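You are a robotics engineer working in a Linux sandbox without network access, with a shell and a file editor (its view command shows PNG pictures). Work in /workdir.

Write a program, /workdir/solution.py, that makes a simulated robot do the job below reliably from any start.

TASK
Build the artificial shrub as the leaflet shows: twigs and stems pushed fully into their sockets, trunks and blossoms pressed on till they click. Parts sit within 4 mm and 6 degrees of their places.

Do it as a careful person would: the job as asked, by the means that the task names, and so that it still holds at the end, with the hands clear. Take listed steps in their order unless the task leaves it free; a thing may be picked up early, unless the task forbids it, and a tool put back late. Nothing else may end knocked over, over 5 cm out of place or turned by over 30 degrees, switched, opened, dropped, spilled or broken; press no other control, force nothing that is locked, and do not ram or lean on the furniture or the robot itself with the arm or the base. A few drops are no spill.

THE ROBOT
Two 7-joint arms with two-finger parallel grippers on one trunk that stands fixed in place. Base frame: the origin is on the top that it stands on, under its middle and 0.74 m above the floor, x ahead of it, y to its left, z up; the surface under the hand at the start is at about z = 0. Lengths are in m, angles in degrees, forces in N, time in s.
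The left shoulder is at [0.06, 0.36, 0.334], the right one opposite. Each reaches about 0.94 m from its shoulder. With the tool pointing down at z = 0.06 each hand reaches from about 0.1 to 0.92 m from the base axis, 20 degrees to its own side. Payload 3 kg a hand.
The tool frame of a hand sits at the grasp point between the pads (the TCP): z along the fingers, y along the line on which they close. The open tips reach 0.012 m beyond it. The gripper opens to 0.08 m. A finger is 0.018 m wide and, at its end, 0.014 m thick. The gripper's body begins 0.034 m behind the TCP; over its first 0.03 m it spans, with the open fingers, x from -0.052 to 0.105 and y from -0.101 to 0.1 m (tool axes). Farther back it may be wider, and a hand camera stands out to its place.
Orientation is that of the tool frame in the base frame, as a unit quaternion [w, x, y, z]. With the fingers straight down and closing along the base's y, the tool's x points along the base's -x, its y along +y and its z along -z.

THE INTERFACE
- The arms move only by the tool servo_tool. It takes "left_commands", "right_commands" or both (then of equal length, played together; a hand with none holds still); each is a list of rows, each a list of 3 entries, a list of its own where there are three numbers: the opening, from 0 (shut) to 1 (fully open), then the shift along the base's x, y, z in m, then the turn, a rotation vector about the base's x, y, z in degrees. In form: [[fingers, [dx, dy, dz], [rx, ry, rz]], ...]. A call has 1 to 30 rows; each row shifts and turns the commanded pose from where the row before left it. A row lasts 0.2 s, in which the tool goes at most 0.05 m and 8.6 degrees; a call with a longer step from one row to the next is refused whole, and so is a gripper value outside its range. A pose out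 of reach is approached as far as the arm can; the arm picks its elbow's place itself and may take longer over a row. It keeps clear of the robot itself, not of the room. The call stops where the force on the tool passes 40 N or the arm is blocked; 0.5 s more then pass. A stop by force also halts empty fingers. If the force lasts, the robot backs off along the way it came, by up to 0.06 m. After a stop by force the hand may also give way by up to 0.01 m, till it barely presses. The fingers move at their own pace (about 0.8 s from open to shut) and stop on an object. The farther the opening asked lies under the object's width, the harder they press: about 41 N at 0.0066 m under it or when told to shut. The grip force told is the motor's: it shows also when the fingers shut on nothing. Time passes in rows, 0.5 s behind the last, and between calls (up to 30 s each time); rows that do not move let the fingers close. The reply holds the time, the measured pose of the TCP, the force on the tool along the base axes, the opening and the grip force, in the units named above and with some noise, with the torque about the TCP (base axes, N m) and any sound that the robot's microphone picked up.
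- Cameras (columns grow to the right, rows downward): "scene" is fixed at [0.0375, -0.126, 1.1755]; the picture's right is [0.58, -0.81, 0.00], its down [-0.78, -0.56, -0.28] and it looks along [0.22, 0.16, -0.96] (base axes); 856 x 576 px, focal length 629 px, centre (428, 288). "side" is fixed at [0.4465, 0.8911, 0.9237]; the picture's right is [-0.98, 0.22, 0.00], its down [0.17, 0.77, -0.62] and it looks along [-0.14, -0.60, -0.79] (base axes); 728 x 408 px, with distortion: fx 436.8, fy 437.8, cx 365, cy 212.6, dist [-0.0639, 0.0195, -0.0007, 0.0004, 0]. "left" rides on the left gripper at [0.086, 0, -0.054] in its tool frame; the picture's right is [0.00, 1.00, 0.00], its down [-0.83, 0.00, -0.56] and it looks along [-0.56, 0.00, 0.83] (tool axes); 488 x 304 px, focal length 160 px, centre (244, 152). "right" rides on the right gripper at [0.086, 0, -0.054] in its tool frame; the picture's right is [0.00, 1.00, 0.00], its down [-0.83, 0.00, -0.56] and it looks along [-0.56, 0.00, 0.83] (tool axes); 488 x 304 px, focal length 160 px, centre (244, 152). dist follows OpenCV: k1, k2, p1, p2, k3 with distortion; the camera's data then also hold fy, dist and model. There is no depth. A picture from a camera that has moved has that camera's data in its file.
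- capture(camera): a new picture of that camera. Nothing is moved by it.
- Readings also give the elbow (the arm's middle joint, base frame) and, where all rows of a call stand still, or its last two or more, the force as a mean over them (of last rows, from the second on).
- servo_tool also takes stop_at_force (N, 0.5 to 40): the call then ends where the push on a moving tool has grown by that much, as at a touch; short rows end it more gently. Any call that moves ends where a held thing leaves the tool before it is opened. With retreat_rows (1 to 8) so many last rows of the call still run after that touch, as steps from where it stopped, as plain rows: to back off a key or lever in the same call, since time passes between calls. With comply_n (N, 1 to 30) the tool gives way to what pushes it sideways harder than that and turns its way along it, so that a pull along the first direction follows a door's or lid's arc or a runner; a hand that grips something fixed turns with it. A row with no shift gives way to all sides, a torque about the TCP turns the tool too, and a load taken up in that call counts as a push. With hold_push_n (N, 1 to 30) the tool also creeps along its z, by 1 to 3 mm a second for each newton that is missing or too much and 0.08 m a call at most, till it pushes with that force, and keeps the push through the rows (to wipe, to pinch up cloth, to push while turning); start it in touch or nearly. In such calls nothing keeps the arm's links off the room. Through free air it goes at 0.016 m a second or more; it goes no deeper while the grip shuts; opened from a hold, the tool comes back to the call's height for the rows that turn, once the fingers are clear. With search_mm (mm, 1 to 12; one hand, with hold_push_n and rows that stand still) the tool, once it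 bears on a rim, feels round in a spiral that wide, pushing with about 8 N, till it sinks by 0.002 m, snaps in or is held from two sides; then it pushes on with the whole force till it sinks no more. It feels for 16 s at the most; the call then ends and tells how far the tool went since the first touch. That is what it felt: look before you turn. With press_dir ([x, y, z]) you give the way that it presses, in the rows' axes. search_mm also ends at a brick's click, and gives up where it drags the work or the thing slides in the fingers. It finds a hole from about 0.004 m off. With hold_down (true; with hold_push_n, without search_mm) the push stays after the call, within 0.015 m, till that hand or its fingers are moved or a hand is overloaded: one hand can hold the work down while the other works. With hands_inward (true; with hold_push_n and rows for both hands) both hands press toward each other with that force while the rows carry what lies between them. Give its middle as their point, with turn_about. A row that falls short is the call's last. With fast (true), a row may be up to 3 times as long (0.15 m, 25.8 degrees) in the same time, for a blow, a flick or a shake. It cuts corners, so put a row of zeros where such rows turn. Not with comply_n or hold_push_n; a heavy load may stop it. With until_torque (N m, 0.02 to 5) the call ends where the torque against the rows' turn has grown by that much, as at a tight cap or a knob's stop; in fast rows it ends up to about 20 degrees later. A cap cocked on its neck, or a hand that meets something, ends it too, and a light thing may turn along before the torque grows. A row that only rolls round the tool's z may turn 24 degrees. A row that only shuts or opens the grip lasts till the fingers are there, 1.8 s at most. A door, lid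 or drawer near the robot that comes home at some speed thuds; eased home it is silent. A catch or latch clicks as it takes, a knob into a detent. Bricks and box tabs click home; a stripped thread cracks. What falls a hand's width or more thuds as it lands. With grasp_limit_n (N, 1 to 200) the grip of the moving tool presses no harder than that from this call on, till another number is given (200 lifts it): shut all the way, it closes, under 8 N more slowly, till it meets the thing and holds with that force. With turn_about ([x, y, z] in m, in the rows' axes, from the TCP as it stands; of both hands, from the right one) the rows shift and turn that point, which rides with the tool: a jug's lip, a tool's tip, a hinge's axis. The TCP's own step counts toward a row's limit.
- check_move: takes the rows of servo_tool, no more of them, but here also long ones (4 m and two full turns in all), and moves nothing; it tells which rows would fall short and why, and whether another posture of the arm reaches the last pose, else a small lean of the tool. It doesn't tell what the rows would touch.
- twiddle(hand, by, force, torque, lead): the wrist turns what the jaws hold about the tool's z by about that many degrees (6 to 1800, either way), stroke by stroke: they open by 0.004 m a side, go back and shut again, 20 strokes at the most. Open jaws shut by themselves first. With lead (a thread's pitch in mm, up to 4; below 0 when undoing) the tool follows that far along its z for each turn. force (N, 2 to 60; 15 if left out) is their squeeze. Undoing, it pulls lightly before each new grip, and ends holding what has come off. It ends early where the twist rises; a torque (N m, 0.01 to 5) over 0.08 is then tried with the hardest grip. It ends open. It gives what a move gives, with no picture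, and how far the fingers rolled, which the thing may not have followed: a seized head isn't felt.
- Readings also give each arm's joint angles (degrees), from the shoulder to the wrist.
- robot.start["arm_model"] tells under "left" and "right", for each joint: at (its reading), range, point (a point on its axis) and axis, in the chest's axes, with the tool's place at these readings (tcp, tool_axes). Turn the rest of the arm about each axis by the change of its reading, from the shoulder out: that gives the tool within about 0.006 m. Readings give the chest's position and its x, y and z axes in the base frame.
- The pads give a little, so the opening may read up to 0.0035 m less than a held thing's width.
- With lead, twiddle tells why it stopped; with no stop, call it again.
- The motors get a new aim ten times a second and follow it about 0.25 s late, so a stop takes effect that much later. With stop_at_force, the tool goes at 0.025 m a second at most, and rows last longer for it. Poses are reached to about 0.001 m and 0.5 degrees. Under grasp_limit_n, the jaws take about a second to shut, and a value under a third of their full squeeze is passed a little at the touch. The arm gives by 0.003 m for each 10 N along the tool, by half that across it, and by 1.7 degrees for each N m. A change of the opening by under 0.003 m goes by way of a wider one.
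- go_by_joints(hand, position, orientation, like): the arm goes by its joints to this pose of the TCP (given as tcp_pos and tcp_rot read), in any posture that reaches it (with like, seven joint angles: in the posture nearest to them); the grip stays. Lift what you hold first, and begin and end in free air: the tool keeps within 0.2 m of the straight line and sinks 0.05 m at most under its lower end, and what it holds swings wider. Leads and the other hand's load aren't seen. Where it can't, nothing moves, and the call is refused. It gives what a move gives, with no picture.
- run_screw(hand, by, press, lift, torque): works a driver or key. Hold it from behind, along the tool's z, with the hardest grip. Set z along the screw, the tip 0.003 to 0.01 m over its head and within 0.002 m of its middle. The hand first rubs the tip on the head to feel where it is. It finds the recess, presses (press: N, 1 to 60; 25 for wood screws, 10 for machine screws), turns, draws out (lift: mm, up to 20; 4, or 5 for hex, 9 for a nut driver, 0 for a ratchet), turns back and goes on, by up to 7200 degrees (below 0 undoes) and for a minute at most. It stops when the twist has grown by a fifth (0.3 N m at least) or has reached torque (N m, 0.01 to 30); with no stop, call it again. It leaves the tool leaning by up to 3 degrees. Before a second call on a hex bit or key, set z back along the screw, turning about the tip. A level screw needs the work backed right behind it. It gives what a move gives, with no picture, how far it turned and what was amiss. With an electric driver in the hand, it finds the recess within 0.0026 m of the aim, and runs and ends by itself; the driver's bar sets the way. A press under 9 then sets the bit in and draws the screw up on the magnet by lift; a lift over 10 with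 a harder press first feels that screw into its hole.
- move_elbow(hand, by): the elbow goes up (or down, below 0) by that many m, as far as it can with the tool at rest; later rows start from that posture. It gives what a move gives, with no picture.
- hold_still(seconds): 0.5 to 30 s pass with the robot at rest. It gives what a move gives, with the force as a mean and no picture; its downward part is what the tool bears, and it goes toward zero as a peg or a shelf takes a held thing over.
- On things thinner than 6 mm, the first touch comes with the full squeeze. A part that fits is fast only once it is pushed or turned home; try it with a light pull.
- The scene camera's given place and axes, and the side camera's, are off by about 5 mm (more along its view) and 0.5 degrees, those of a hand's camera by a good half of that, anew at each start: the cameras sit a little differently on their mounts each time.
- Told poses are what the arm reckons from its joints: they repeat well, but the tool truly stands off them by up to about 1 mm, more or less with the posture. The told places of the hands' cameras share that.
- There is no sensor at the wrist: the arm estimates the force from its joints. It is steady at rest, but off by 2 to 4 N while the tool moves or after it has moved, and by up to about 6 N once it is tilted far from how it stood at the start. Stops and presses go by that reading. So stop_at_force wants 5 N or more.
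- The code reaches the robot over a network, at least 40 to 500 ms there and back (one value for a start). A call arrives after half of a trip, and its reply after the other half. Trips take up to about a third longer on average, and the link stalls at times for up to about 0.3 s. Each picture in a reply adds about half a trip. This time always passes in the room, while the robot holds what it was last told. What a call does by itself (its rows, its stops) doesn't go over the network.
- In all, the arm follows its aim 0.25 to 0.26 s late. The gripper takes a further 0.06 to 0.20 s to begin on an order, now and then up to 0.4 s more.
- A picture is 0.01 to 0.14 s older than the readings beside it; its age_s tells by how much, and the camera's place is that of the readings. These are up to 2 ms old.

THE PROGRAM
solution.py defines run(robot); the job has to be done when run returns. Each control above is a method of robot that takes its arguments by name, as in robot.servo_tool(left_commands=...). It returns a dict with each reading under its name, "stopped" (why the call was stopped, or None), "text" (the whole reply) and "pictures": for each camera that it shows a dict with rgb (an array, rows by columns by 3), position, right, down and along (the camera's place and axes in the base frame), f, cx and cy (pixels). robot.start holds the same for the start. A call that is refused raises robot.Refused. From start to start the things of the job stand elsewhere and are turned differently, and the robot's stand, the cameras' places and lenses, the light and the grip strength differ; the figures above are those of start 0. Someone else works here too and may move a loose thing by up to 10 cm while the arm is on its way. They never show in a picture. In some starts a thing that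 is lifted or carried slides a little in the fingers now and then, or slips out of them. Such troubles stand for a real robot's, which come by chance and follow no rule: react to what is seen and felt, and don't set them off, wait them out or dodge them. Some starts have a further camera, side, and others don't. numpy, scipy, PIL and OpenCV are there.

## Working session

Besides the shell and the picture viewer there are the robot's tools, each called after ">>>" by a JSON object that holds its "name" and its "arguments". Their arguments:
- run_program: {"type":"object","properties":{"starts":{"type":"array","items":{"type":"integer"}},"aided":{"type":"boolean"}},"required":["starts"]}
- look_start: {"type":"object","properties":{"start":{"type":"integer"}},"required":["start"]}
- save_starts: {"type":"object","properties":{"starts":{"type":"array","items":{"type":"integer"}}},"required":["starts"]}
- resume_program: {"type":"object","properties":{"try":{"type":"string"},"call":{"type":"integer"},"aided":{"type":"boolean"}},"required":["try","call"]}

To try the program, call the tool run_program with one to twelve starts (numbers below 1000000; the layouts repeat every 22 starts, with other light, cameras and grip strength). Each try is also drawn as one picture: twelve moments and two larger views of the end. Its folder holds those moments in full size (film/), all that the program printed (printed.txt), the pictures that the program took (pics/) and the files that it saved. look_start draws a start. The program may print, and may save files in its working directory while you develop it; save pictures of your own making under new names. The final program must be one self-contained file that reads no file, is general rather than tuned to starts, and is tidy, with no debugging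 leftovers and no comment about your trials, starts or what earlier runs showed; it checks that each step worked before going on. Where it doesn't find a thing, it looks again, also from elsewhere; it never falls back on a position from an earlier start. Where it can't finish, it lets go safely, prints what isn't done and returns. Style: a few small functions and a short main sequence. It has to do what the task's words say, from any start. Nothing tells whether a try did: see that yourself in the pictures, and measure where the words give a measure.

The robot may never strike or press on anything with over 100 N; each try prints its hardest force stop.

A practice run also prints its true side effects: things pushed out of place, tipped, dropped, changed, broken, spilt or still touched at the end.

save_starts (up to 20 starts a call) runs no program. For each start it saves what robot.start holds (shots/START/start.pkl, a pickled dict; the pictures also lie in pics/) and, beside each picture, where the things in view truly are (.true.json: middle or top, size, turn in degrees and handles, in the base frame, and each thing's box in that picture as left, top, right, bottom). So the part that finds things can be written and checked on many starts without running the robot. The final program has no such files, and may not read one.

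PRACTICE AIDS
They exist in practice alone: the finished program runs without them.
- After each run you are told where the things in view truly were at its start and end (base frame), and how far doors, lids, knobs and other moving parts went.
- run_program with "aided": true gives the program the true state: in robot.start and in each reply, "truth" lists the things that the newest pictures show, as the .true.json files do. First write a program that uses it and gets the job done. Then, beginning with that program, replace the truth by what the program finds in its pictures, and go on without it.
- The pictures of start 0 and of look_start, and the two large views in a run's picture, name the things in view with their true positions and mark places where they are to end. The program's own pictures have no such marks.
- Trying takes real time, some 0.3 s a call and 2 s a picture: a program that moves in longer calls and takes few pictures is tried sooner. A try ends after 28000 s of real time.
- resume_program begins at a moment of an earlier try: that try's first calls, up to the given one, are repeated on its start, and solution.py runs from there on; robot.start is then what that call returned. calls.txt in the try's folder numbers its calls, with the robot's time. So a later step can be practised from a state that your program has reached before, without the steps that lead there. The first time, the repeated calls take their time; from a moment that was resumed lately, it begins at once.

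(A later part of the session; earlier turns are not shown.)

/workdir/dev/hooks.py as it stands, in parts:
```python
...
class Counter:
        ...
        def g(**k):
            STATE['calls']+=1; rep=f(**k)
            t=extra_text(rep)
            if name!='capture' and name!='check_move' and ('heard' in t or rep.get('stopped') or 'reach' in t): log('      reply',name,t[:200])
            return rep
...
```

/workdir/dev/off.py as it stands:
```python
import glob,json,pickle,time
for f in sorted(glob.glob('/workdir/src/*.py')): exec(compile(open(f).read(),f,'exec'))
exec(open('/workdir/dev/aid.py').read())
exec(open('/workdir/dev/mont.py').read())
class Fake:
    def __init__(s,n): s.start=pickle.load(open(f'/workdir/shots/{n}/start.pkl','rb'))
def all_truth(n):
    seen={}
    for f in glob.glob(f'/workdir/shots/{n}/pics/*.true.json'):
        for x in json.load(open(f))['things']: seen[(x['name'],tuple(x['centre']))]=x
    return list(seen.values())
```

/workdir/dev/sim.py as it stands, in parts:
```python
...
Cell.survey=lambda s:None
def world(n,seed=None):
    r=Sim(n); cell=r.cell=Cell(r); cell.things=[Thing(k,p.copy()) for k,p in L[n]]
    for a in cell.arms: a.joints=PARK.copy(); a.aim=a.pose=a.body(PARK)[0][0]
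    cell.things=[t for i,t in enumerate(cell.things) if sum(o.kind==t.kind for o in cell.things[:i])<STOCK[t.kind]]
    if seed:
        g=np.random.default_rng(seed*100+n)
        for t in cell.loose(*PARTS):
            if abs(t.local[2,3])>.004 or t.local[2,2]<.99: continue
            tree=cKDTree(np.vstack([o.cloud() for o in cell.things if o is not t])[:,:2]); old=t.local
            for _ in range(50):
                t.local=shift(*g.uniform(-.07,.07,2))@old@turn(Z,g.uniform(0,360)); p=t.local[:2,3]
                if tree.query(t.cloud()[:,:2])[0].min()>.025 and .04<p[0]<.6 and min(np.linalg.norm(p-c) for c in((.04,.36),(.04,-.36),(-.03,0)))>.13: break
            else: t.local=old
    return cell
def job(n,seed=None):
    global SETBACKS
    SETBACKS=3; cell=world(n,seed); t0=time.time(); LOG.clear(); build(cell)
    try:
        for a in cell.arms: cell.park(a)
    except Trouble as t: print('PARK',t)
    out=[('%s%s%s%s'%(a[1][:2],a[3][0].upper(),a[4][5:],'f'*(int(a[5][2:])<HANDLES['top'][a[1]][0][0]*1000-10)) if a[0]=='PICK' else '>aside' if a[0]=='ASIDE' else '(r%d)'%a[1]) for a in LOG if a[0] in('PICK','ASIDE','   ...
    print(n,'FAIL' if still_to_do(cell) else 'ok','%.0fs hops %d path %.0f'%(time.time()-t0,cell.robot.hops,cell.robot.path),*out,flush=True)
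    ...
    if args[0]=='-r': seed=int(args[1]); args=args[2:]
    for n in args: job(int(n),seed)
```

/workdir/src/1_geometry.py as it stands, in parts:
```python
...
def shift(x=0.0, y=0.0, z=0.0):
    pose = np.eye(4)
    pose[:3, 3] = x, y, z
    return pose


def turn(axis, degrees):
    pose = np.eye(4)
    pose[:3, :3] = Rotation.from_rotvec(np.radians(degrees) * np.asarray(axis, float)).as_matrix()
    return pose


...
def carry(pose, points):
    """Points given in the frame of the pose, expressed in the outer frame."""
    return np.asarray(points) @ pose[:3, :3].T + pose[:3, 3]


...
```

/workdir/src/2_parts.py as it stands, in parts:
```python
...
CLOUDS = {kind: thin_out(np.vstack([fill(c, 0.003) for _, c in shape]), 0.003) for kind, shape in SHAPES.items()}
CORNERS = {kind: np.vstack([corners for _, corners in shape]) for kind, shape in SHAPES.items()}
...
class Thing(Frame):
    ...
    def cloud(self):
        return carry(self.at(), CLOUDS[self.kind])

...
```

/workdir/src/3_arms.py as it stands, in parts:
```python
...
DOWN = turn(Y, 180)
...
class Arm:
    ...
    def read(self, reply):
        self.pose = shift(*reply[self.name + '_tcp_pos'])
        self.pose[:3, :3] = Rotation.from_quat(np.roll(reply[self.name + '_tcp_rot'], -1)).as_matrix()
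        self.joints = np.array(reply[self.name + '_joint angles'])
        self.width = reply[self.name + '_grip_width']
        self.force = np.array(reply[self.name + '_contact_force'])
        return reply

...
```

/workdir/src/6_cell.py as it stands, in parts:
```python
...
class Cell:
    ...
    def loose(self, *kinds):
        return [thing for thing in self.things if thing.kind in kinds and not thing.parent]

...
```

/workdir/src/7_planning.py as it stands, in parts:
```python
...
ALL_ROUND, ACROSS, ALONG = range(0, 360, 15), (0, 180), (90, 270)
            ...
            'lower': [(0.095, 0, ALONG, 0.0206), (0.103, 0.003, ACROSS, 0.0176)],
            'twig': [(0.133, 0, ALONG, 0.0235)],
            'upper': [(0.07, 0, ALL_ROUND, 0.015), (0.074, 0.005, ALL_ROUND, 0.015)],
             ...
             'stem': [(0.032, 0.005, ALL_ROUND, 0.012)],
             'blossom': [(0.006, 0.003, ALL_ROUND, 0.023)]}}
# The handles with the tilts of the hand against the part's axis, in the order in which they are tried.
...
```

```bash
    lowest = min(carry(DOWN @ arm.held(), CORNERS[arm.load.kind])[:, 2].min(), -0.016)
    for tool, spot in itertools.product((inverse(arm.held()), shift(z=-lowest) @ DOWN), spots):
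        tools = [shift(*spot) @ turn(Z, spin) @ tool for spin in ALL_ROUND[::2]]
        if plan := cheapest(arm.plan([shift(z=RUN_UP) @ t, t, backed(t, APPROACH)], balls, obstacles, MARGIN, t) for t in tools):
            yield plan


def offer_plans(cell, arm):
    """Ways to hold the load out toward the other arm, high over the table, the best first."""
    obstacles, side = cell.obstacles(arm), np.sign(arm.shoulder[1])
    poses = [shift(0.42, 0, 0.42) @ turn(X, side * lean) @ turn(Z, spin) for lean in (50, 90) for spin in ALL_ROUND[::3]]
    plans = [arm.plan([pose @ inverse(arm.held())], arm.own_balls(), obstacles, 0.03) for pose in poses]
    return sorted(filter(None, plans), key=lambda plan: plan.cost)


P
cat > src/8_job.py <<'P'
# ---------------------------------------------------------------- handling

SQUEEZE = {'ring': 15, 'blossom': 20}
CLICK_FORCE = {'lower': 22, 'upper': 22, 'blossom': 8}
TOUCH_FORCE = 4.5
# Offsets at which a joint is tried: in mm toward the hand's camera and across, and a turn in degrees.
PROBES = ((0, 0, 0), (1.2, 0, 0), (-1.2, 0, 0), (0, 1.1, 0), (0, -1.1, 0), (0.6, 0, 2.5), (-0.6, 0, -2.5), (2.4, 0, 0),
          (-2.4, 0, 0), (1.4, 1.6, 0), (-1.4, -1.6, 0), (1.4, -1.6, 0), (-1.4, 1.6, 0))
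# How far, in mm and degrees, each thing may be off its place on the shrub, and a part off its place in the fingers.
LEEWAY = {'planter': ((1, 1, 0.01), (0.01, 0.01, 0.2)), 'lower': (0.15, 0.15), 'upper': (0.15, 0.15), 'stem': (0.3, 3)}
IN_HAND = (0.2, 0.2, 0.2), (0.5, 1, 1)
# How a part may have slid in the fingers, in the tool frame.
SLIDES = ([turn(Y, degrees) for degrees in (12, -12, 25, -25, 40, -40)] + [turn(Z, degrees) for degrees in (20, -20)]
          + [shift(x, 0, z) for x, z in ((0, 0.007), (0, 0.014), (0, -0.007), (0.007, 0), (-0.007, 0))])


def look_at_loose(cell, views, thing):
    if settle(views, thing, cell.things, spread=((2, 2, 0.3), (0.5, 0.5, 3)) if thing.stands() else (1.5, 2)) < PLAIN:
        raise Trouble(f'the {thing.kind} is not where it was')
    check(cell, thing, 'loose')  #dbg


def look_at_load(cell, arm):
    """A view of the load, which may have slid in the fingers or out of them."""
    view, thing = cell.snap(arm), arm.load
    before, thing.local, arm.grip.local = thing.local, arm.held(), np.eye(4)
    guesses = [slide @ thing.local for slide in SLIDES]
    if arm.width < 0.003 or settle([view], thing, cell.things, guesses, (2, 3), enough=0.38) < PLAIN:
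        thing.local = before
        raise Trouble(f'the {thing.kind} is not in the fingers as it was')
    slid = twist_of(thing.local @ inverse(before))
    log('  in hand', (slid * ([1000] * 3 + [57] * 3)).round(1))  #dbg
    check(cell, thing, 'held')  #dbg
    if np.linalg.norm(slid[:3]) < 0.002 and np.linalg.norm(slid[3:]) < 0.06:
        thing.local = before
    return view


def look_at_seated(cell, arm, thing):
    share = settle([cell.snap(arm)], thing, cell.things, spins_of(thing) * (thing.kind in LEAFY), SEATED)
    log('  seated %.2f' % share, (twist_of(inverse(thing.home) @ thing.local) * ([1000] * 3 + [57] * 3)).round(1))  #dbg
    check(cell, thing, 'seated')  #dbg
    if share < PLAIN or not thing.is_home():
        thing.local = thing.home
        raise Trouble(f'the {thing.kind} is not seen in its seat')


def pick_up(cell, pick):
    """Take a part from where it stands, or from the other hand."""
    _, thing, arm, grasp, posture, _ = pick
    other = cell.other(arm)
    log('PICK', thing.kind, thing.at()[:3, 3].round(3), arm.name, 'tilt %.0f' % np.degrees(np.arctan2(-grasp.pose[2, 0], -grasp.pose[2, 2])), 'h %.0f' % (1000 * grasp.pose[2, 3]), 'cost %.1f' % pick.cost, pick.seat and pick.seat.at()[:3, 2].round(1))  #dbg
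    cell.park(other)
    arm.set_fingers(grasp.width + EXTRA_OPENING)
    thing.tried.append((arm, grasp))
    arm.travel(posture, cell.obstacles(arm))
    views = [cell.snap(arm)]
    look_at_loose(cell, views, thing)
    arm.glide(backed(thing.at() @ grasp.pose, 0.04))
    arm.glide(thing.at() @ grasp.pose, 0.012)
    look_at_loose(cell, views + [cell.snap(arm)], thing)
    arm.set_fingers(0, grasp_limit_n=SQUEEZE.get(thing.kind, 40))
    log('  width', arm.width, 'F', arm.force)  #dbg
    if abs(arm.width - grasp.width) > 0.005:
        raise Trouble(f'the fingers did not close on the {thing.kind} as they should')
    lifted, held = way_up(thing) @ arm.at(), inverse(arm.at()) @ thing.at()
    thing.local = shift(y=-(held @ grasp.pose)[1, 3]) @ held
    thing.parent, thing.sunk, arm.load, arm.grip.local = arm.grip, 0, thing, np.eye(4)
    if other.load:
        let_go(other)
        cell.park(other)
    else:
        arm.glide(lifted, 0.008)
        arm.glide(backed(lifted, APPROACH), 0.02)
    look_at_load(cell, arm)


def let_go(arm):
    """Open the fingers and draw the hand back."""
    if arm.load and arm.load.parent is arm.grip:
        arm.load.loosen()
    arm.load = None
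    arm.set_fingers(arm.width + EXTRA_OPENING)
    arm.glide(backed(arm.at(), APPROACH), 0.015)


def measure(cell, views, arm, seat):
    """Find where the load and its seat are."""
    hosts = [frame for frame, _ in seat.parent.chain()]
    free = {arm.grip: IN_HAND, **{host: LEEWAY[host.kind] for host in hosts}}
    share = fit(views, [arm.load] + hosts, cell.things, free, (4, 3, 2, 2))
    offset = inverse(seat.at()) @ arm.load.at()  #dbg
    log('  measured %.2f' % share, (offset[:3, 3] * 1000).round(1), 'tilt %.1f' % angle(offset[:3, 2], Z), 'grip', (twist_of(arm.grip.local) * ([1000] * 3 + [57] * 3)).round(1))  #dbg
    check(cell, arm.load, 'measured', views, seat.parent)  #dbg
    if share < PLAIN:
        raise Trouble(f'the {arm.load.kind} and its seat are not seen well')


def height_over(seat, thing):
    return (inverse(seat.at()) @ thing.at())[2, 3]


def press_home(arm, seat):
    """Push the load along its seat's axis, step by step. Tells whether it went all the way, and clicked if it should."""
    kind, inward, force_before = arm.load.kind, -seat.at()[:3, 2], arm.force
    depth, told = JOINTS[kind].depth, height_over(seat, arm.load) - arm.lag() @ inward
    for goal in [depth - 0.001, depth - 0.003, depth - 0.005, *np.arange(0.003, -0.012, -0.0015)]:
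        clicked = 'snap' in arm.servo(inward * (told - goal), rows=int((told - goal) / 0.0025) + 1)['text']
        force = max((force_before - arm.force) @ inward, STIFFNESS * arm.lag() @ inward)
        told, height = goal, height_over(seat, arm.load)
        log('    push to %.1f F %.1f lag %.1f' % (height * 1000, (force_before - arm.force) @ inward, 1000 * arm.lag() @ inward))  #dbg
        if clicked or force > (CLICK_FORCE.get(kind, TOUCH_FORCE) if height < 0.004 else TOUCH_FORCE) or height < -0.004:
            break
    log('  ended at %.1f' % (height * 1000), 'F %.1f' % force, clicked)  #dbg
    return clicked if kind in CLICK_FORCE else abs(height) < 0.004 and force > TOUCH_FORCE


def put_in(cell, arm, seat):
    """Bring the load to its seat, line it up by sight, and push it home; feel round for the hole if it is missed."""
    thing, depth, obstacles = arm.load, JOINTS[arm.load.kind].depth, cell.obstacles(arm)
    plan = place_plan(arm, thing.kind, seat, Grasp(inverse(arm.held()), arm.width, 0), obstacles, MARGIN - 0.003)
    if not plan:
        raise Trouble(f'the {thing.kind} cannot be brought to its seat as it is held')

    def line_up(gap, probe=(0, 0, 0)):
        pose = seat.at() @ turn(Z, plan.tag + probe[2]) @ shift(z=depth + gap)
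        toward_camera = np.degrees(np.arctan2(*carry(inverse(pose), arm.camera.at()[:3, 3])[1::-1]))
        arm.glide(pose @ shift(*carry(turn(Z, toward_camera), (*probe[:2], 0)) / 1000) @ inverse(arm.held()), 0.012)

    arm.travel(plan.posture, obstacles)
    views = [look_at_load(cell, arm)]
    if settle(views, cell.all('planter')[0], cell.things, spread=SLIDING, enough=0) < PLAIN:
        raise Trouble('the planter is not where it was')
    for gap in (0.012, 0.004):
        measure(cell, views, arm, seat)
        line_up(gap)
        views.append(cell.snap(arm))
    for probe in PROBES:
        measure(cell, views, arm, seat)
        line_up(0.003, probe)
        if press_home(arm, seat):
            thing.mount(seat, plan.tag)
            let_go(arm)
            return look_at_seated(cell, arm, thing)
        arm.glide(shift(*seat.at()[:3, 2] * (depth + 0.005 - height_over(seat, thing))) @ arm.at(), 0.004)
        views = [look_at_load(cell, arm)]
    line_up(RUN_UP)
    raise Trouble(f'the {thing.kind} does not go home')


def set_aside(cell, arm, suits=lambda thing: True):
    """Set the load down on a free spot of the table, one that suits if there is any."""
    thing, plans = arm.load, list(itertools.islice(aside_plans(cell, arm), 12))
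    if not plans:
        raise Trouble(f'there is no place to set the {thing.kind} down')
    plan = next((plan for plan in plans if suits(Thing(thing.kind, plan.tag @ arm.held()))), plans[0])
    log('ASIDE', thing.kind, (plan.tag @ arm.held())[:3, 2:].T.round(3).tolist(), len(plans))  #dbg
    arm.travel(plan.posture, cell.obstacles(arm))
    arm.glide(shift(z=RUN_UP - 0.005) @ plan.tag)
    arm.servo((plan.tag[2, 3] - 0.001 - arm.pose[2, 3]) * Z, rows=12, stop_at_force=8)
    thing.tried, thing.moves = [], thing.moves + 1
    let_go(arm)
    look_at_loose(cell, [cell.snap(arm)], thing)


def hand_over(cell, giver):
    """Pass the load to the other hand, which takes it by its top. Returns that hand's arm."""
    thing, taker = giver.load, cell.other(giver)
    for plan in offer_plans(cell, giver)[:5]:
        giver.travel(plan.posture, cell.obstacles(giver))
        look_at_load(cell, giver)
        if pick := easiest_pick(cell, thing, BY_TOP[:2], [taker]):
            pick_up(cell, pick)
            return taker
    raise Trouble(f'the {thing.kind} cannot be passed to the other hand')


def move_aside(cell, thing, suits=lambda thing: True):
    """Stand a loose part on a free spot. Tells whether it could be got at."""
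    pick = easiest_pick(cell, thing, ANYHOW)
    if pick:
        pick_up(cell, pick)
        by_foot = pick.grasp.pose[2, 3] < HANDLES['top'][thing.kind][0][0] - 0.01
        set_aside(cell, hand_over(cell, pick.arm) if by_foot else pick.arm, suits)
    return bool(pick)


# ---------------------------------------------------------------- the job

SETBACKS = 16


def make_way(cell, wanted):
    """Give a part that cannot be taken straight to its seat a better place, or else a neighbour that is in the way."""
    def distance(thing):
        return min(np.linalg.norm((thing.at() - other.at())[:3, 3]) for other in wanted)

    def suits(moved):
        return moved.kind != wanted[0].kind or choose(cell, [moved], BY_TOP[:2])

    for thing in sorted(cell.loose(*PARTS), key=lambda thing: distance(thing) + 0.1 * thing.moves):
        if distance(thing) < 0.2 and thing.moves < 4 and move_aside(cell, thing, suits):
            return
    for thing in wanted:
        thing.tried = []
    raise Trouble(f'no {wanted[0].kind} can be got at')


def add_part(cell, kind):
    """Put the next part of this kind on the shrub, or do what has to come before that."""
    if kind == 'twig' and not cell.cleared:
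        for thing in hemmed_in(cell):
            move_aside(cell, thing)
        cell.cleared = True
    parts = cell.loose(kind)
    if not parts:
        raise Trouble(f'no loose {kind} is to be seen')
    pick = choose(cell, parts)
    if not pick:
        return make_way(cell, parts)
    pick_up(cell, pick)
    put_in(cell, pick.arm, pick.seat)


def empty_hands(cell):
    """Set down what the hands still hold, and open fingers that have closed on something else."""
    for arm in sorted(cell.arms, key=lambda arm: bool(arm.load)):
        if arm.load and arm.width > 0.003:
            cell.park(cell.other(arm))
            set_aside(cell, arm)
        elif arm.load:
            cell.things.remove(arm.load)
            arm.load = None
            arm.set_fingers(EXTRA_OPENING)
        elif not arm.opening:
            let_go(arm)


def still_to_do(cell):
    """The kinds of the parts that the shrub lacks, in the leaflet's order."""
    return [ghost.kind for ghost in yet_to_come(cell.things)] if cell.things else list(PARTS)


def build(cell):
    """Go through the leaflet's steps. Look over everything before that, after it, and after each setback."""
    for setbacks in range(SETBACKS):
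        try:
            empty_hands(cell)
            if setbacks or not cell.things:  #dbg
             cell.survey()
            if not still_to_do(cell):
                return
            if cell.missing(PARTS) and setbacks < 2:
                raise Trouble(f'no {cell.missing(PARTS)[0]} is to be seen')
            for _ in range(30):
                checkpoint(cell)  #dbg
                if still_to_do(cell):
                    add_part(cell, still_to_do(cell)[0])
        except Trouble as trouble:
            print(f'Setback: {trouble}.')


def stand_clear(cell):
    try:
        empty_hands(cell)
        for arm in sorted(cell.arms, key=lambda arm: arm.pose[2, 3]):
            cell.park(arm)
    except Trouble as trouble:
        print(f'The hands stay where they are: {trouble}.')
        for arm in cell.arms:
            arm.set_fingers(arm.width + EXTRA_OPENING, stop_at_force=40)


def run(robot):
    cell = restore(robot)  #dbg
    build(cell)
    stand_clear(cell)
    print(f'Not put on: {", ".join(still_to_do(cell))}.' if still_to_do(cell) else 'The shrub is built.')
P
sed -i 's/^LEAST_WRIST_BEND = 6/LEAST_WRIST_BEND = 6\nSTIFFNESS = 3000/' src/3_arms.py
python3 - <<'P'
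s=open('/workdir/src/8_job.py').read()
s=s.replace("""            if setbacks or not cell.things:  #dbg
             cell.survey()
""","""            cell.survey()
""").replace("""                checkpoint(cell)  #dbg
                if still_to_do(cell):
""","""                if still_to_do(cell):
                    checkpoint(cell)  #dbg
""")
open('/workdir/src/8_job.py','w').write(s)
s=open('/workdir/dev/hooks.py').read()
s=s.replace("    cell.cleared=S['cleared']\n","    cell.cleared=S['cleared']; cell.survey=lambda:delattr(cell,'survey')\n")
open('/workdir/dev/hooks.py','w').write(s)
s=open('/workdir/dev/sim.py').read()
s=s.replace("def push(arm,d,dist,f): arm.servo(d*dist); return 3*(arm.load.cloud()[:,2].min()<.0005),False\n","").replace("Cell.find_again=","Cell.survey=")
s=s.replace("w=arm.opening*.08 if arm.opening else s.width","w=arm.opening*.08 if arm.opening else arm.grasp_width").replace("cell.robot.width=pick.grasp.width","pick.arm.grasp_width=pick.grasp.width")
s=s.replace("'FAIL' if next_kind(cell)","'FAIL' if still_to_do(cell)").replace("('%s%s%s'%(a[1][:2],a[3][0].upper(),a[4][5:])","('%s%s%s%s'%(a[1][:2],a[3][0].upper(),a[4][5:],'f'*(int(a[5][2:])<HANDLES['top'][a[1]][0][0]*1000-10))")
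s=s.replace("""    if seed:
""","""    cell.things=[t for i,t in enumerate(cell.things) if sum(o.kind==t.kind for o in cell.things[:i])<STOCK[t.kind]]
    if seed:
""")
open('/workdir/dev/sim.py','w').write(s)
P
python3 - <<'P'
exec(open('/workdir/dev/off.py').read())
for k in PARTS:
    for t in ANYHOW:
        f=grasp_families(k,*t); print(k,t,[(int(round(np.degrees(np.arctan2(-x[0].pose[2,0],-x[0].pose[2,2])))),round(x[0].width*1000),len(x)) for x in f][:12]) if f else 0
P
```

```text
ring ('top', (0, 15)) [(0, 55, 24), (15, 55, 24), (-15, 55, 24)]
ring ('top', (30,)) [(30, 55, 24), (-30, 55, 24)]
ring ('top', (45,)) [(45, 55, 24), (-45, 55, 24)]
ring ('top', (60,)) [(60, 55, 24), (-60, 55, 24)]
ring ('top', (75, 90)) [(-90, 55, 24), (-75, 55, 24), (75, 55, 24), (90, 55, 24)]
lower ('top', (0, 15)) [(0, 21, 2), (15, 21, 2), (-15, 21, 2), (0, 18, 2), (15, 18, 2), (-15, 18, 2)]
lower ('top', (30,)) [(30, 21, 2), (-30, 21, 2)]
lower ('top', (45,)) [(45, 21, 2), (-45, 21, 2)]
lower ('top', (60,)) [(60, 21, 2), (-60, 21, 2)]
lower ('foot', (90, 105, 120)) [(90, 22, 14), (120, 22, 14), (-105, 22, 10), (105, 22, 10), (-120, 22, 14), (-90, 22, 14), (90, 8, 2), (-90, 8, 2), (90, 13, 2), (-90, 13, 2)]
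lower ('foot', (135, 150, 165, 180)) [(-165, 22, 10), (-135, 22, 14), (150, 22, 14), (-180, 22, 16), (-150, 22, 14), (135, 22, 14), (165, 22, 10), (-165, 8, 2), (-180, 8, 2), (165, 8, 2), (-165, 13, 2), (-180, 13, 2)]
lower ('top', (75, 90)) [(-75, 21, 2), (75, 21, 2), (-90, 18, 2), (-75, 18, 2), (75, 18, 2), (90, 18, 2)]
twig ('top', (0, 15)) [(0, 24, 2), (15, 24, 2), (-15, 24, 2)]
twig ('top', (60,)) [(60, 24, 2), (-60, 24, 2)]
twig ('foot', (90, 105, 120)) [(90, 12, 24), (120, 12, 24), (-105, 12, 24), (105, 12, 24), (-120, 12, 24), (-90, 12, 24)]
twig ('foot', (135, 150, 165, 180)) [(-165, 12, 24), (-135, 12, 24), (150, 12, 24), (-180, 12, 24), (-150, 12, 24), (135, 12, 24), (165, 12, 24)]
twig ('top', (75, 90)) [(-90, 24, 2), (-75, 24, 2), (75, 24, 2), (90, 24, 2)]
twig ('foot', (45, 60, 75)) [(-75, 12, 18), (75, 12, 15)]
upper ('top', (0, 15)) [(0, 15, 2), (15, 15, 2), (-15, 15, 2), (0, 15, 2), (15, 15, 2), (-15, 15, 2), (0, 15, 2), (15, 15, 2), (-15, 15, 2), (0, 15, 2), (15, 15, 2), (-15, 15, 2)]
upper ('top', (30,)) [(30, 15, 2), (-30, 15, 2), (30, 15, 2), (-30, 15, 2), (30, 15, 2), (-30, 15, 2), (30, 15, 2), (-30, 15, 2), (30, 15, 2), (-30, 15, 2), (30, 15, 2), (-30, 15, 2)]
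upper ('top', (45,)) [(45, 15, 2), (-45, 15, 2), (45, 15, 2), (-45, 15, 2), (45, 15, 2), (-45, 15, 2), (45, 15, 2), (-45, 15, 2), (45, 15, 2), (-45, 15, 2), (45, 15, 2), (-45, 15, 2)]
upper ('top', (60,)) [(60, 15, 2), (-60, 15, 2), (60, 15, 2), (-60, 15, 2), (60, 15, 2), (-60, 15, 2), (60, 15, 2), (-60, 15, 2), (60, 15, 2), (-60, 15, 2), (60, 15, 2), (-60, 15, 2)]
upper ('foot', (90, 105, 120)) [(90, 18, 6), (120, 18, 6), (-105, 18, 6), (105, 18, 6), (-120, 18, 6), (-90, 18, 6)]
upper ('foot', (135, 150, 165, 180)) [(-165, 18, 6), (-135, 18, 6), (150, 18, 6), (-180, 18, 6), (-150, 18, 6), (135, 18, 6), (165, 18, 6)]
upper ('top', (75, 90)) [(-90, 15, 2), (-75, 15, 2), (75, 15, 2), (90, 15, 2), (-90, 15, 2), (-75, 15, 2), (75, 15, 2), (90, 15, 2), (-90, 15, 2), (-75, 15, 2), (75, 15, 2), (90, 15, 2)]
upper ('foot', (45, 60, 75)) [(60, 18, 2), (-75, 18, 1), (-45, 18, 2), (45, 18, 2), (-60, 18, 2), (75, 18, 1)]
stem ('top', (0, 15)) [(0, 10, 24), (15, 10, 14), (-15, 10, 14), (0, 10, 24), (15, 10, 24), (-15, 10, 24)]
stem ('top', (30,)) [(30, 10, 14), (-30, 10, 14), (30, 10, 24), (-30, 10, 24)]
stem ('top', (45,)) [(45, 10, 14), (-45, 10, 14), (45, 10, 24), (-45, 10, 24)]
stem ('top', (60,)) [(60, 10, 16), (-60, 10, 16), (60, 10, 24), (-60, 10, 24)]
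stem ('foot', (90, 105, 120)) [(90, 12, 24), (120, 12, 24), (-105, 12, 24), (105, 12, 24), (-120, 12, 24), (-90, 12, 24)]
stem ('foot', (135, 150, 165, 180)) [(-165, 12, 24), (-135, 12, 24), (150, 12, 24), (-180, 12, 24), (-150, 12, 24), (135, 12, 24), (165, 12, 24)]
stem ('top', (75, 90)) [(-90, 10, 24), (-75, 10, 24), (75, 10, 24), (90, 10, 24), (-90, 10, 24), (-75, 10, 24), (75, 10, 24), (90, 10, 24)]
stem ('foot', (45, 60, 75)) [(-75, 12, 24), (75, 12, 24), (60, 12, 9), (-60, 12, 9)]
blossom ('top', (0, 15)) [(0, 44, 24), (15, 44, 24), (-15, 44, 24)]
blossom ('top', (30,)) [(30, 44, 24), (-30, 44, 24)]
blossom ('top', (45,)) [(45, 44, 24), (-45, 44, 24)]
blossom ('top', (60,)) [(60, 44, 24), (-60, 44, 24)]
blossom ('top', (75, 90)) [(-90, 44, 24), (-75, 44, 24), (75, 44, 24), (90, 44, 24)]
```

```bash
cd /workdir; python3 - <<'P'
def sub(f,a,b):
    s=open(f).read(); assert s.count(a)==1,(f,a,s.count(a)); open(f,'w').write(s.replace(a,b))
f='src/7_planning.py'
sub(f,"'twig': [(0.133, 0, ALONG, 0.0235)],","'twig': [(0.133, 0, ALONG, 0.0235), (0.137, 0, ALONG, 0.027)],")
sub(f,"'blossom': [(0.006, 0.003, ALL_ROUND, 0.023)]","'blossom': [(0.001, 0.004, ALL_ROUND, 0.023)]")
f='dev/sim.py'
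sub(f,"def world(n,seed=None):","""LYING=[]
def rests(kind):
    from scipy.spatial import ConvexHull
    h=ConvexHull(CORNERS[kind]); c=CLOUDS[kind].mean(0); out=[]
    for tri,eq in zip(h.points[h.simplices],h.equations):
        p=c-eq[:3]*(c@eq[:3]+eq[3]); w=np.linalg.lstsq(np.vstack([tri.T,np.ones(3)]),np.r_[p,1],rcond=None)[0]
        if w.min()>-.02 and eq[2]>-.95:
            T=np.eye(4); T[:3,:3]=Rotation.align_vectors([-Z],[eq[:3]])[0].as_matrix(); m=carry(T,CORNERS[kind]); out.append(shift(*-carry(T,c)[:2],-m[:,2].min())@T)
    if kind=='blossom': out+=[shift(z=.028)@DOWN]*len(out)
    return out
def topple(cell,g):
    for kind in LYING:
        t=cell.loose(kind)[g.integers(len(cell.loose(kind)))]; tree=cKDTree(np.vstack([o.cloud() for o in cell.things if o is not t])[:,:2]); R=rests(kind); c=t.local[:2,3]
        for i in range(500):
            p=c+g.normal(0,.03+i/2000,2); t.local=shift(*p)@turn(Z,g.uniform(0,360))@R[g.integers(len(R))]
            if tree.query(t.cloud()[:,:2])[0].min()>.01 and .08<p[0]<.6 and min(np.linalg.norm(p-c) for c in((.04,.36),(.04,-.36),(-.03,0)))>.16: break
def world(n,seed=None):""")
sub(f,"    return cell\ndef job","    topple(cell,np.random.default_rng((seed or 0)*100+n))\n    return cell\ndef job")
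sub(f,"    for n in args:","    if args[0]=='-l': LYING[:]=args[1].split(','); args=args[2:]\n    for n in args:")
sub(f,"SETBACKS=3;","SETBACKS=5;")
P
export OMP_NUM_THREADS=1 OPENBLAS_NUM_THREADS=1
(timeout 560 python3 dev/sim.py 7 20 11 > tmp/simB.txt 2>&1 &) ; timeout 550 python3 -m cProfile -o tmp/prof dev/sim.py 0 2>&1 | tail -20 | cut -c1-250; python3 -c "
import pstats; pstats.Stats('tmp/prof').sort_stats('cumtime').print_stats(28)" | grep -v '^$' | cut -c1-130; cat tmp/simB.txt
```

```text
0 ok 132s hops 122 path 57 riR-15 twL-15 >aside loL-75 >aside loL-15 twR15 >aside stR0 >aside twR15 twL-15 twL0 twL15 upR0 stL-15 stL0 stL15 (r63) blL15 blR15 (r107) blR-45
Wed Dec 23 21:03:49 2026    tmp/prof
         42093543 function calls (42027092 primitive calls) in 138.230 seconds
   Ordered by: cumulative time
   List reduced from 2396 to 28 due to restriction <28>
   ncalls  tottime  percall  cumtime  percall filename:lineno(function)
    405/1    0.006    0.000  138.241  138.241 {built-in method builtins.exec}
        1    0.000    0.000  138.241  138.241 dev/sim.py:1(<module>)
        1    0.000    0.000  131.921  131.921 dev/sim.py:65(job)
        1    0.000    0.000  131.777  131.777 /workdir/src/8_job.py:244(build)
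       15    0.014    0.001  131.766    8.784 /workdir/src/8_job.py:209(add_part)
     8554    1.411    0.000   96.471    0.011 /workdir/src/3_arms.py:184(plan)
       16    0.010    0.001   87.964    5.498 /workdir/src/7_planning.py:95(choose)
    31777   75.171    0.002   76.975    0.002 /workdir/src/3_arms.py:58(gap)
    10778    0.607    0.000   75.905    0.007 /workdir/src/3_arms.py:172(gaps)
      262    0.159    0.001   60.437    0.231 /workdir/src/7_planning.py:86(place_plan)
20570/17298    0.020    0.000   41.126    0.002 {built-in method builtins.min}
 1632/736    0.004    0.000   41.119    0.056 /workdir/src/3_arms.py:327(cheapest)
      896    0.096    0.000   37.115    0.041 /workdir/src/7_planning.py:62(best_pick)
      774    0.003    0.000   29.203    0.038 /workdir/src/7_planning.py:106(<genexpr>)
       41    0.001    0.000   24.861    0.606 /workdir/src/3_arms.py:242(travel)
       41    0.058    0.001   23.866    0.582 /workdir/src/3_arms.py:210(route)
     1504    0.056    0.000   23.590    0.016 /workdir/src/3_arms.py:215(advance)
  259/258    0.000    0.000   20.036    0.078 {built-in method builtins.next}
    25899    4.130    0.000   18.278    0.001 /workdir/src/3_arms.py:96(postures)
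       13    0.001    0.000   18.166    1.397 /workdir/src/8_job.py:118(put_in)
   244430    3.947    0.000   16.125    0.000 /workdir/src/3_arms.py:13(about)
        5    0.003    0.001   15.217    3.043 /workdir/src/8_job.py:178(move_aside)
    18073    0.963    0.000   14.731    0.001 /workdir/src/3_arms.py:126(body)
       41    0.002    0.000   11.507    0.281 /workdir/src/3_arms.py:347(shorten)
      324    0.001    0.000   11.504    0.036 /workdir/src/3_arms.py:352(<genexpr>)
      442    0.002    0.000   11.502    0.026 /workdir/src/3_arms.py:237(<lambda>)
    43952    8.726    0.000    9.901    0.000 /workdir/src/3_arms.py:45(gap_between)
7 ok 128s hops 128 path 60 riR0 loL120f loR0 >aside loR0 twR0 >aside twR0 >aside blR0 >aside upR0 >aside twL30 twL-30 twL0 twL-15 upR0 (r91) (r293) stR0 stL0 stL0 blL-15 blL0 blL30
```

```bash
cd /workdir && ls && wc -l src/*.py && cat tmp/simB.txt | tail -40 | cut -c1-220; ps aux | grep python | head
```

```text
dev
old
pics
runs
shots
solution.py
src
start0
tmp
  131 src/1_geometry.py
  109 src/2_parts.py
  356 src/3_arms.py
  213 src/4_vision.py
  132 src/5_finding.py
  173 src/6_cell.py
  154 src/7_planning.py
  277 src/8_job.py
 1545 total
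7 ok 128s hops 128 path 60 riR0 loL120f loR0 >aside loR0 twR0 >aside twR0 >aside blR0 >aside upR0 >aside twL30 twL-30 twL0 twL-15 upR0 (r91) (r293) stR0 stL0 stL0 blL-15 blL0 blL30
Setback: no lower can be got at.
Setback: no lower can be got at.
Setback: no lower can be got at.
Setback: no lower can be got at.
Setback: no lower can be got at.
20 FAIL 15s hops 15 path 9 riR-15 (r63) upR0 >aside
agent     5111  0.0  0.0   7696  3292 ?        S    21:01   0:00 timeout 560 python3 dev/sim.py 7 20 11
agent     5145  0.0  0.0   4320  2672 ?        S    21:04   0:00 grep python
```

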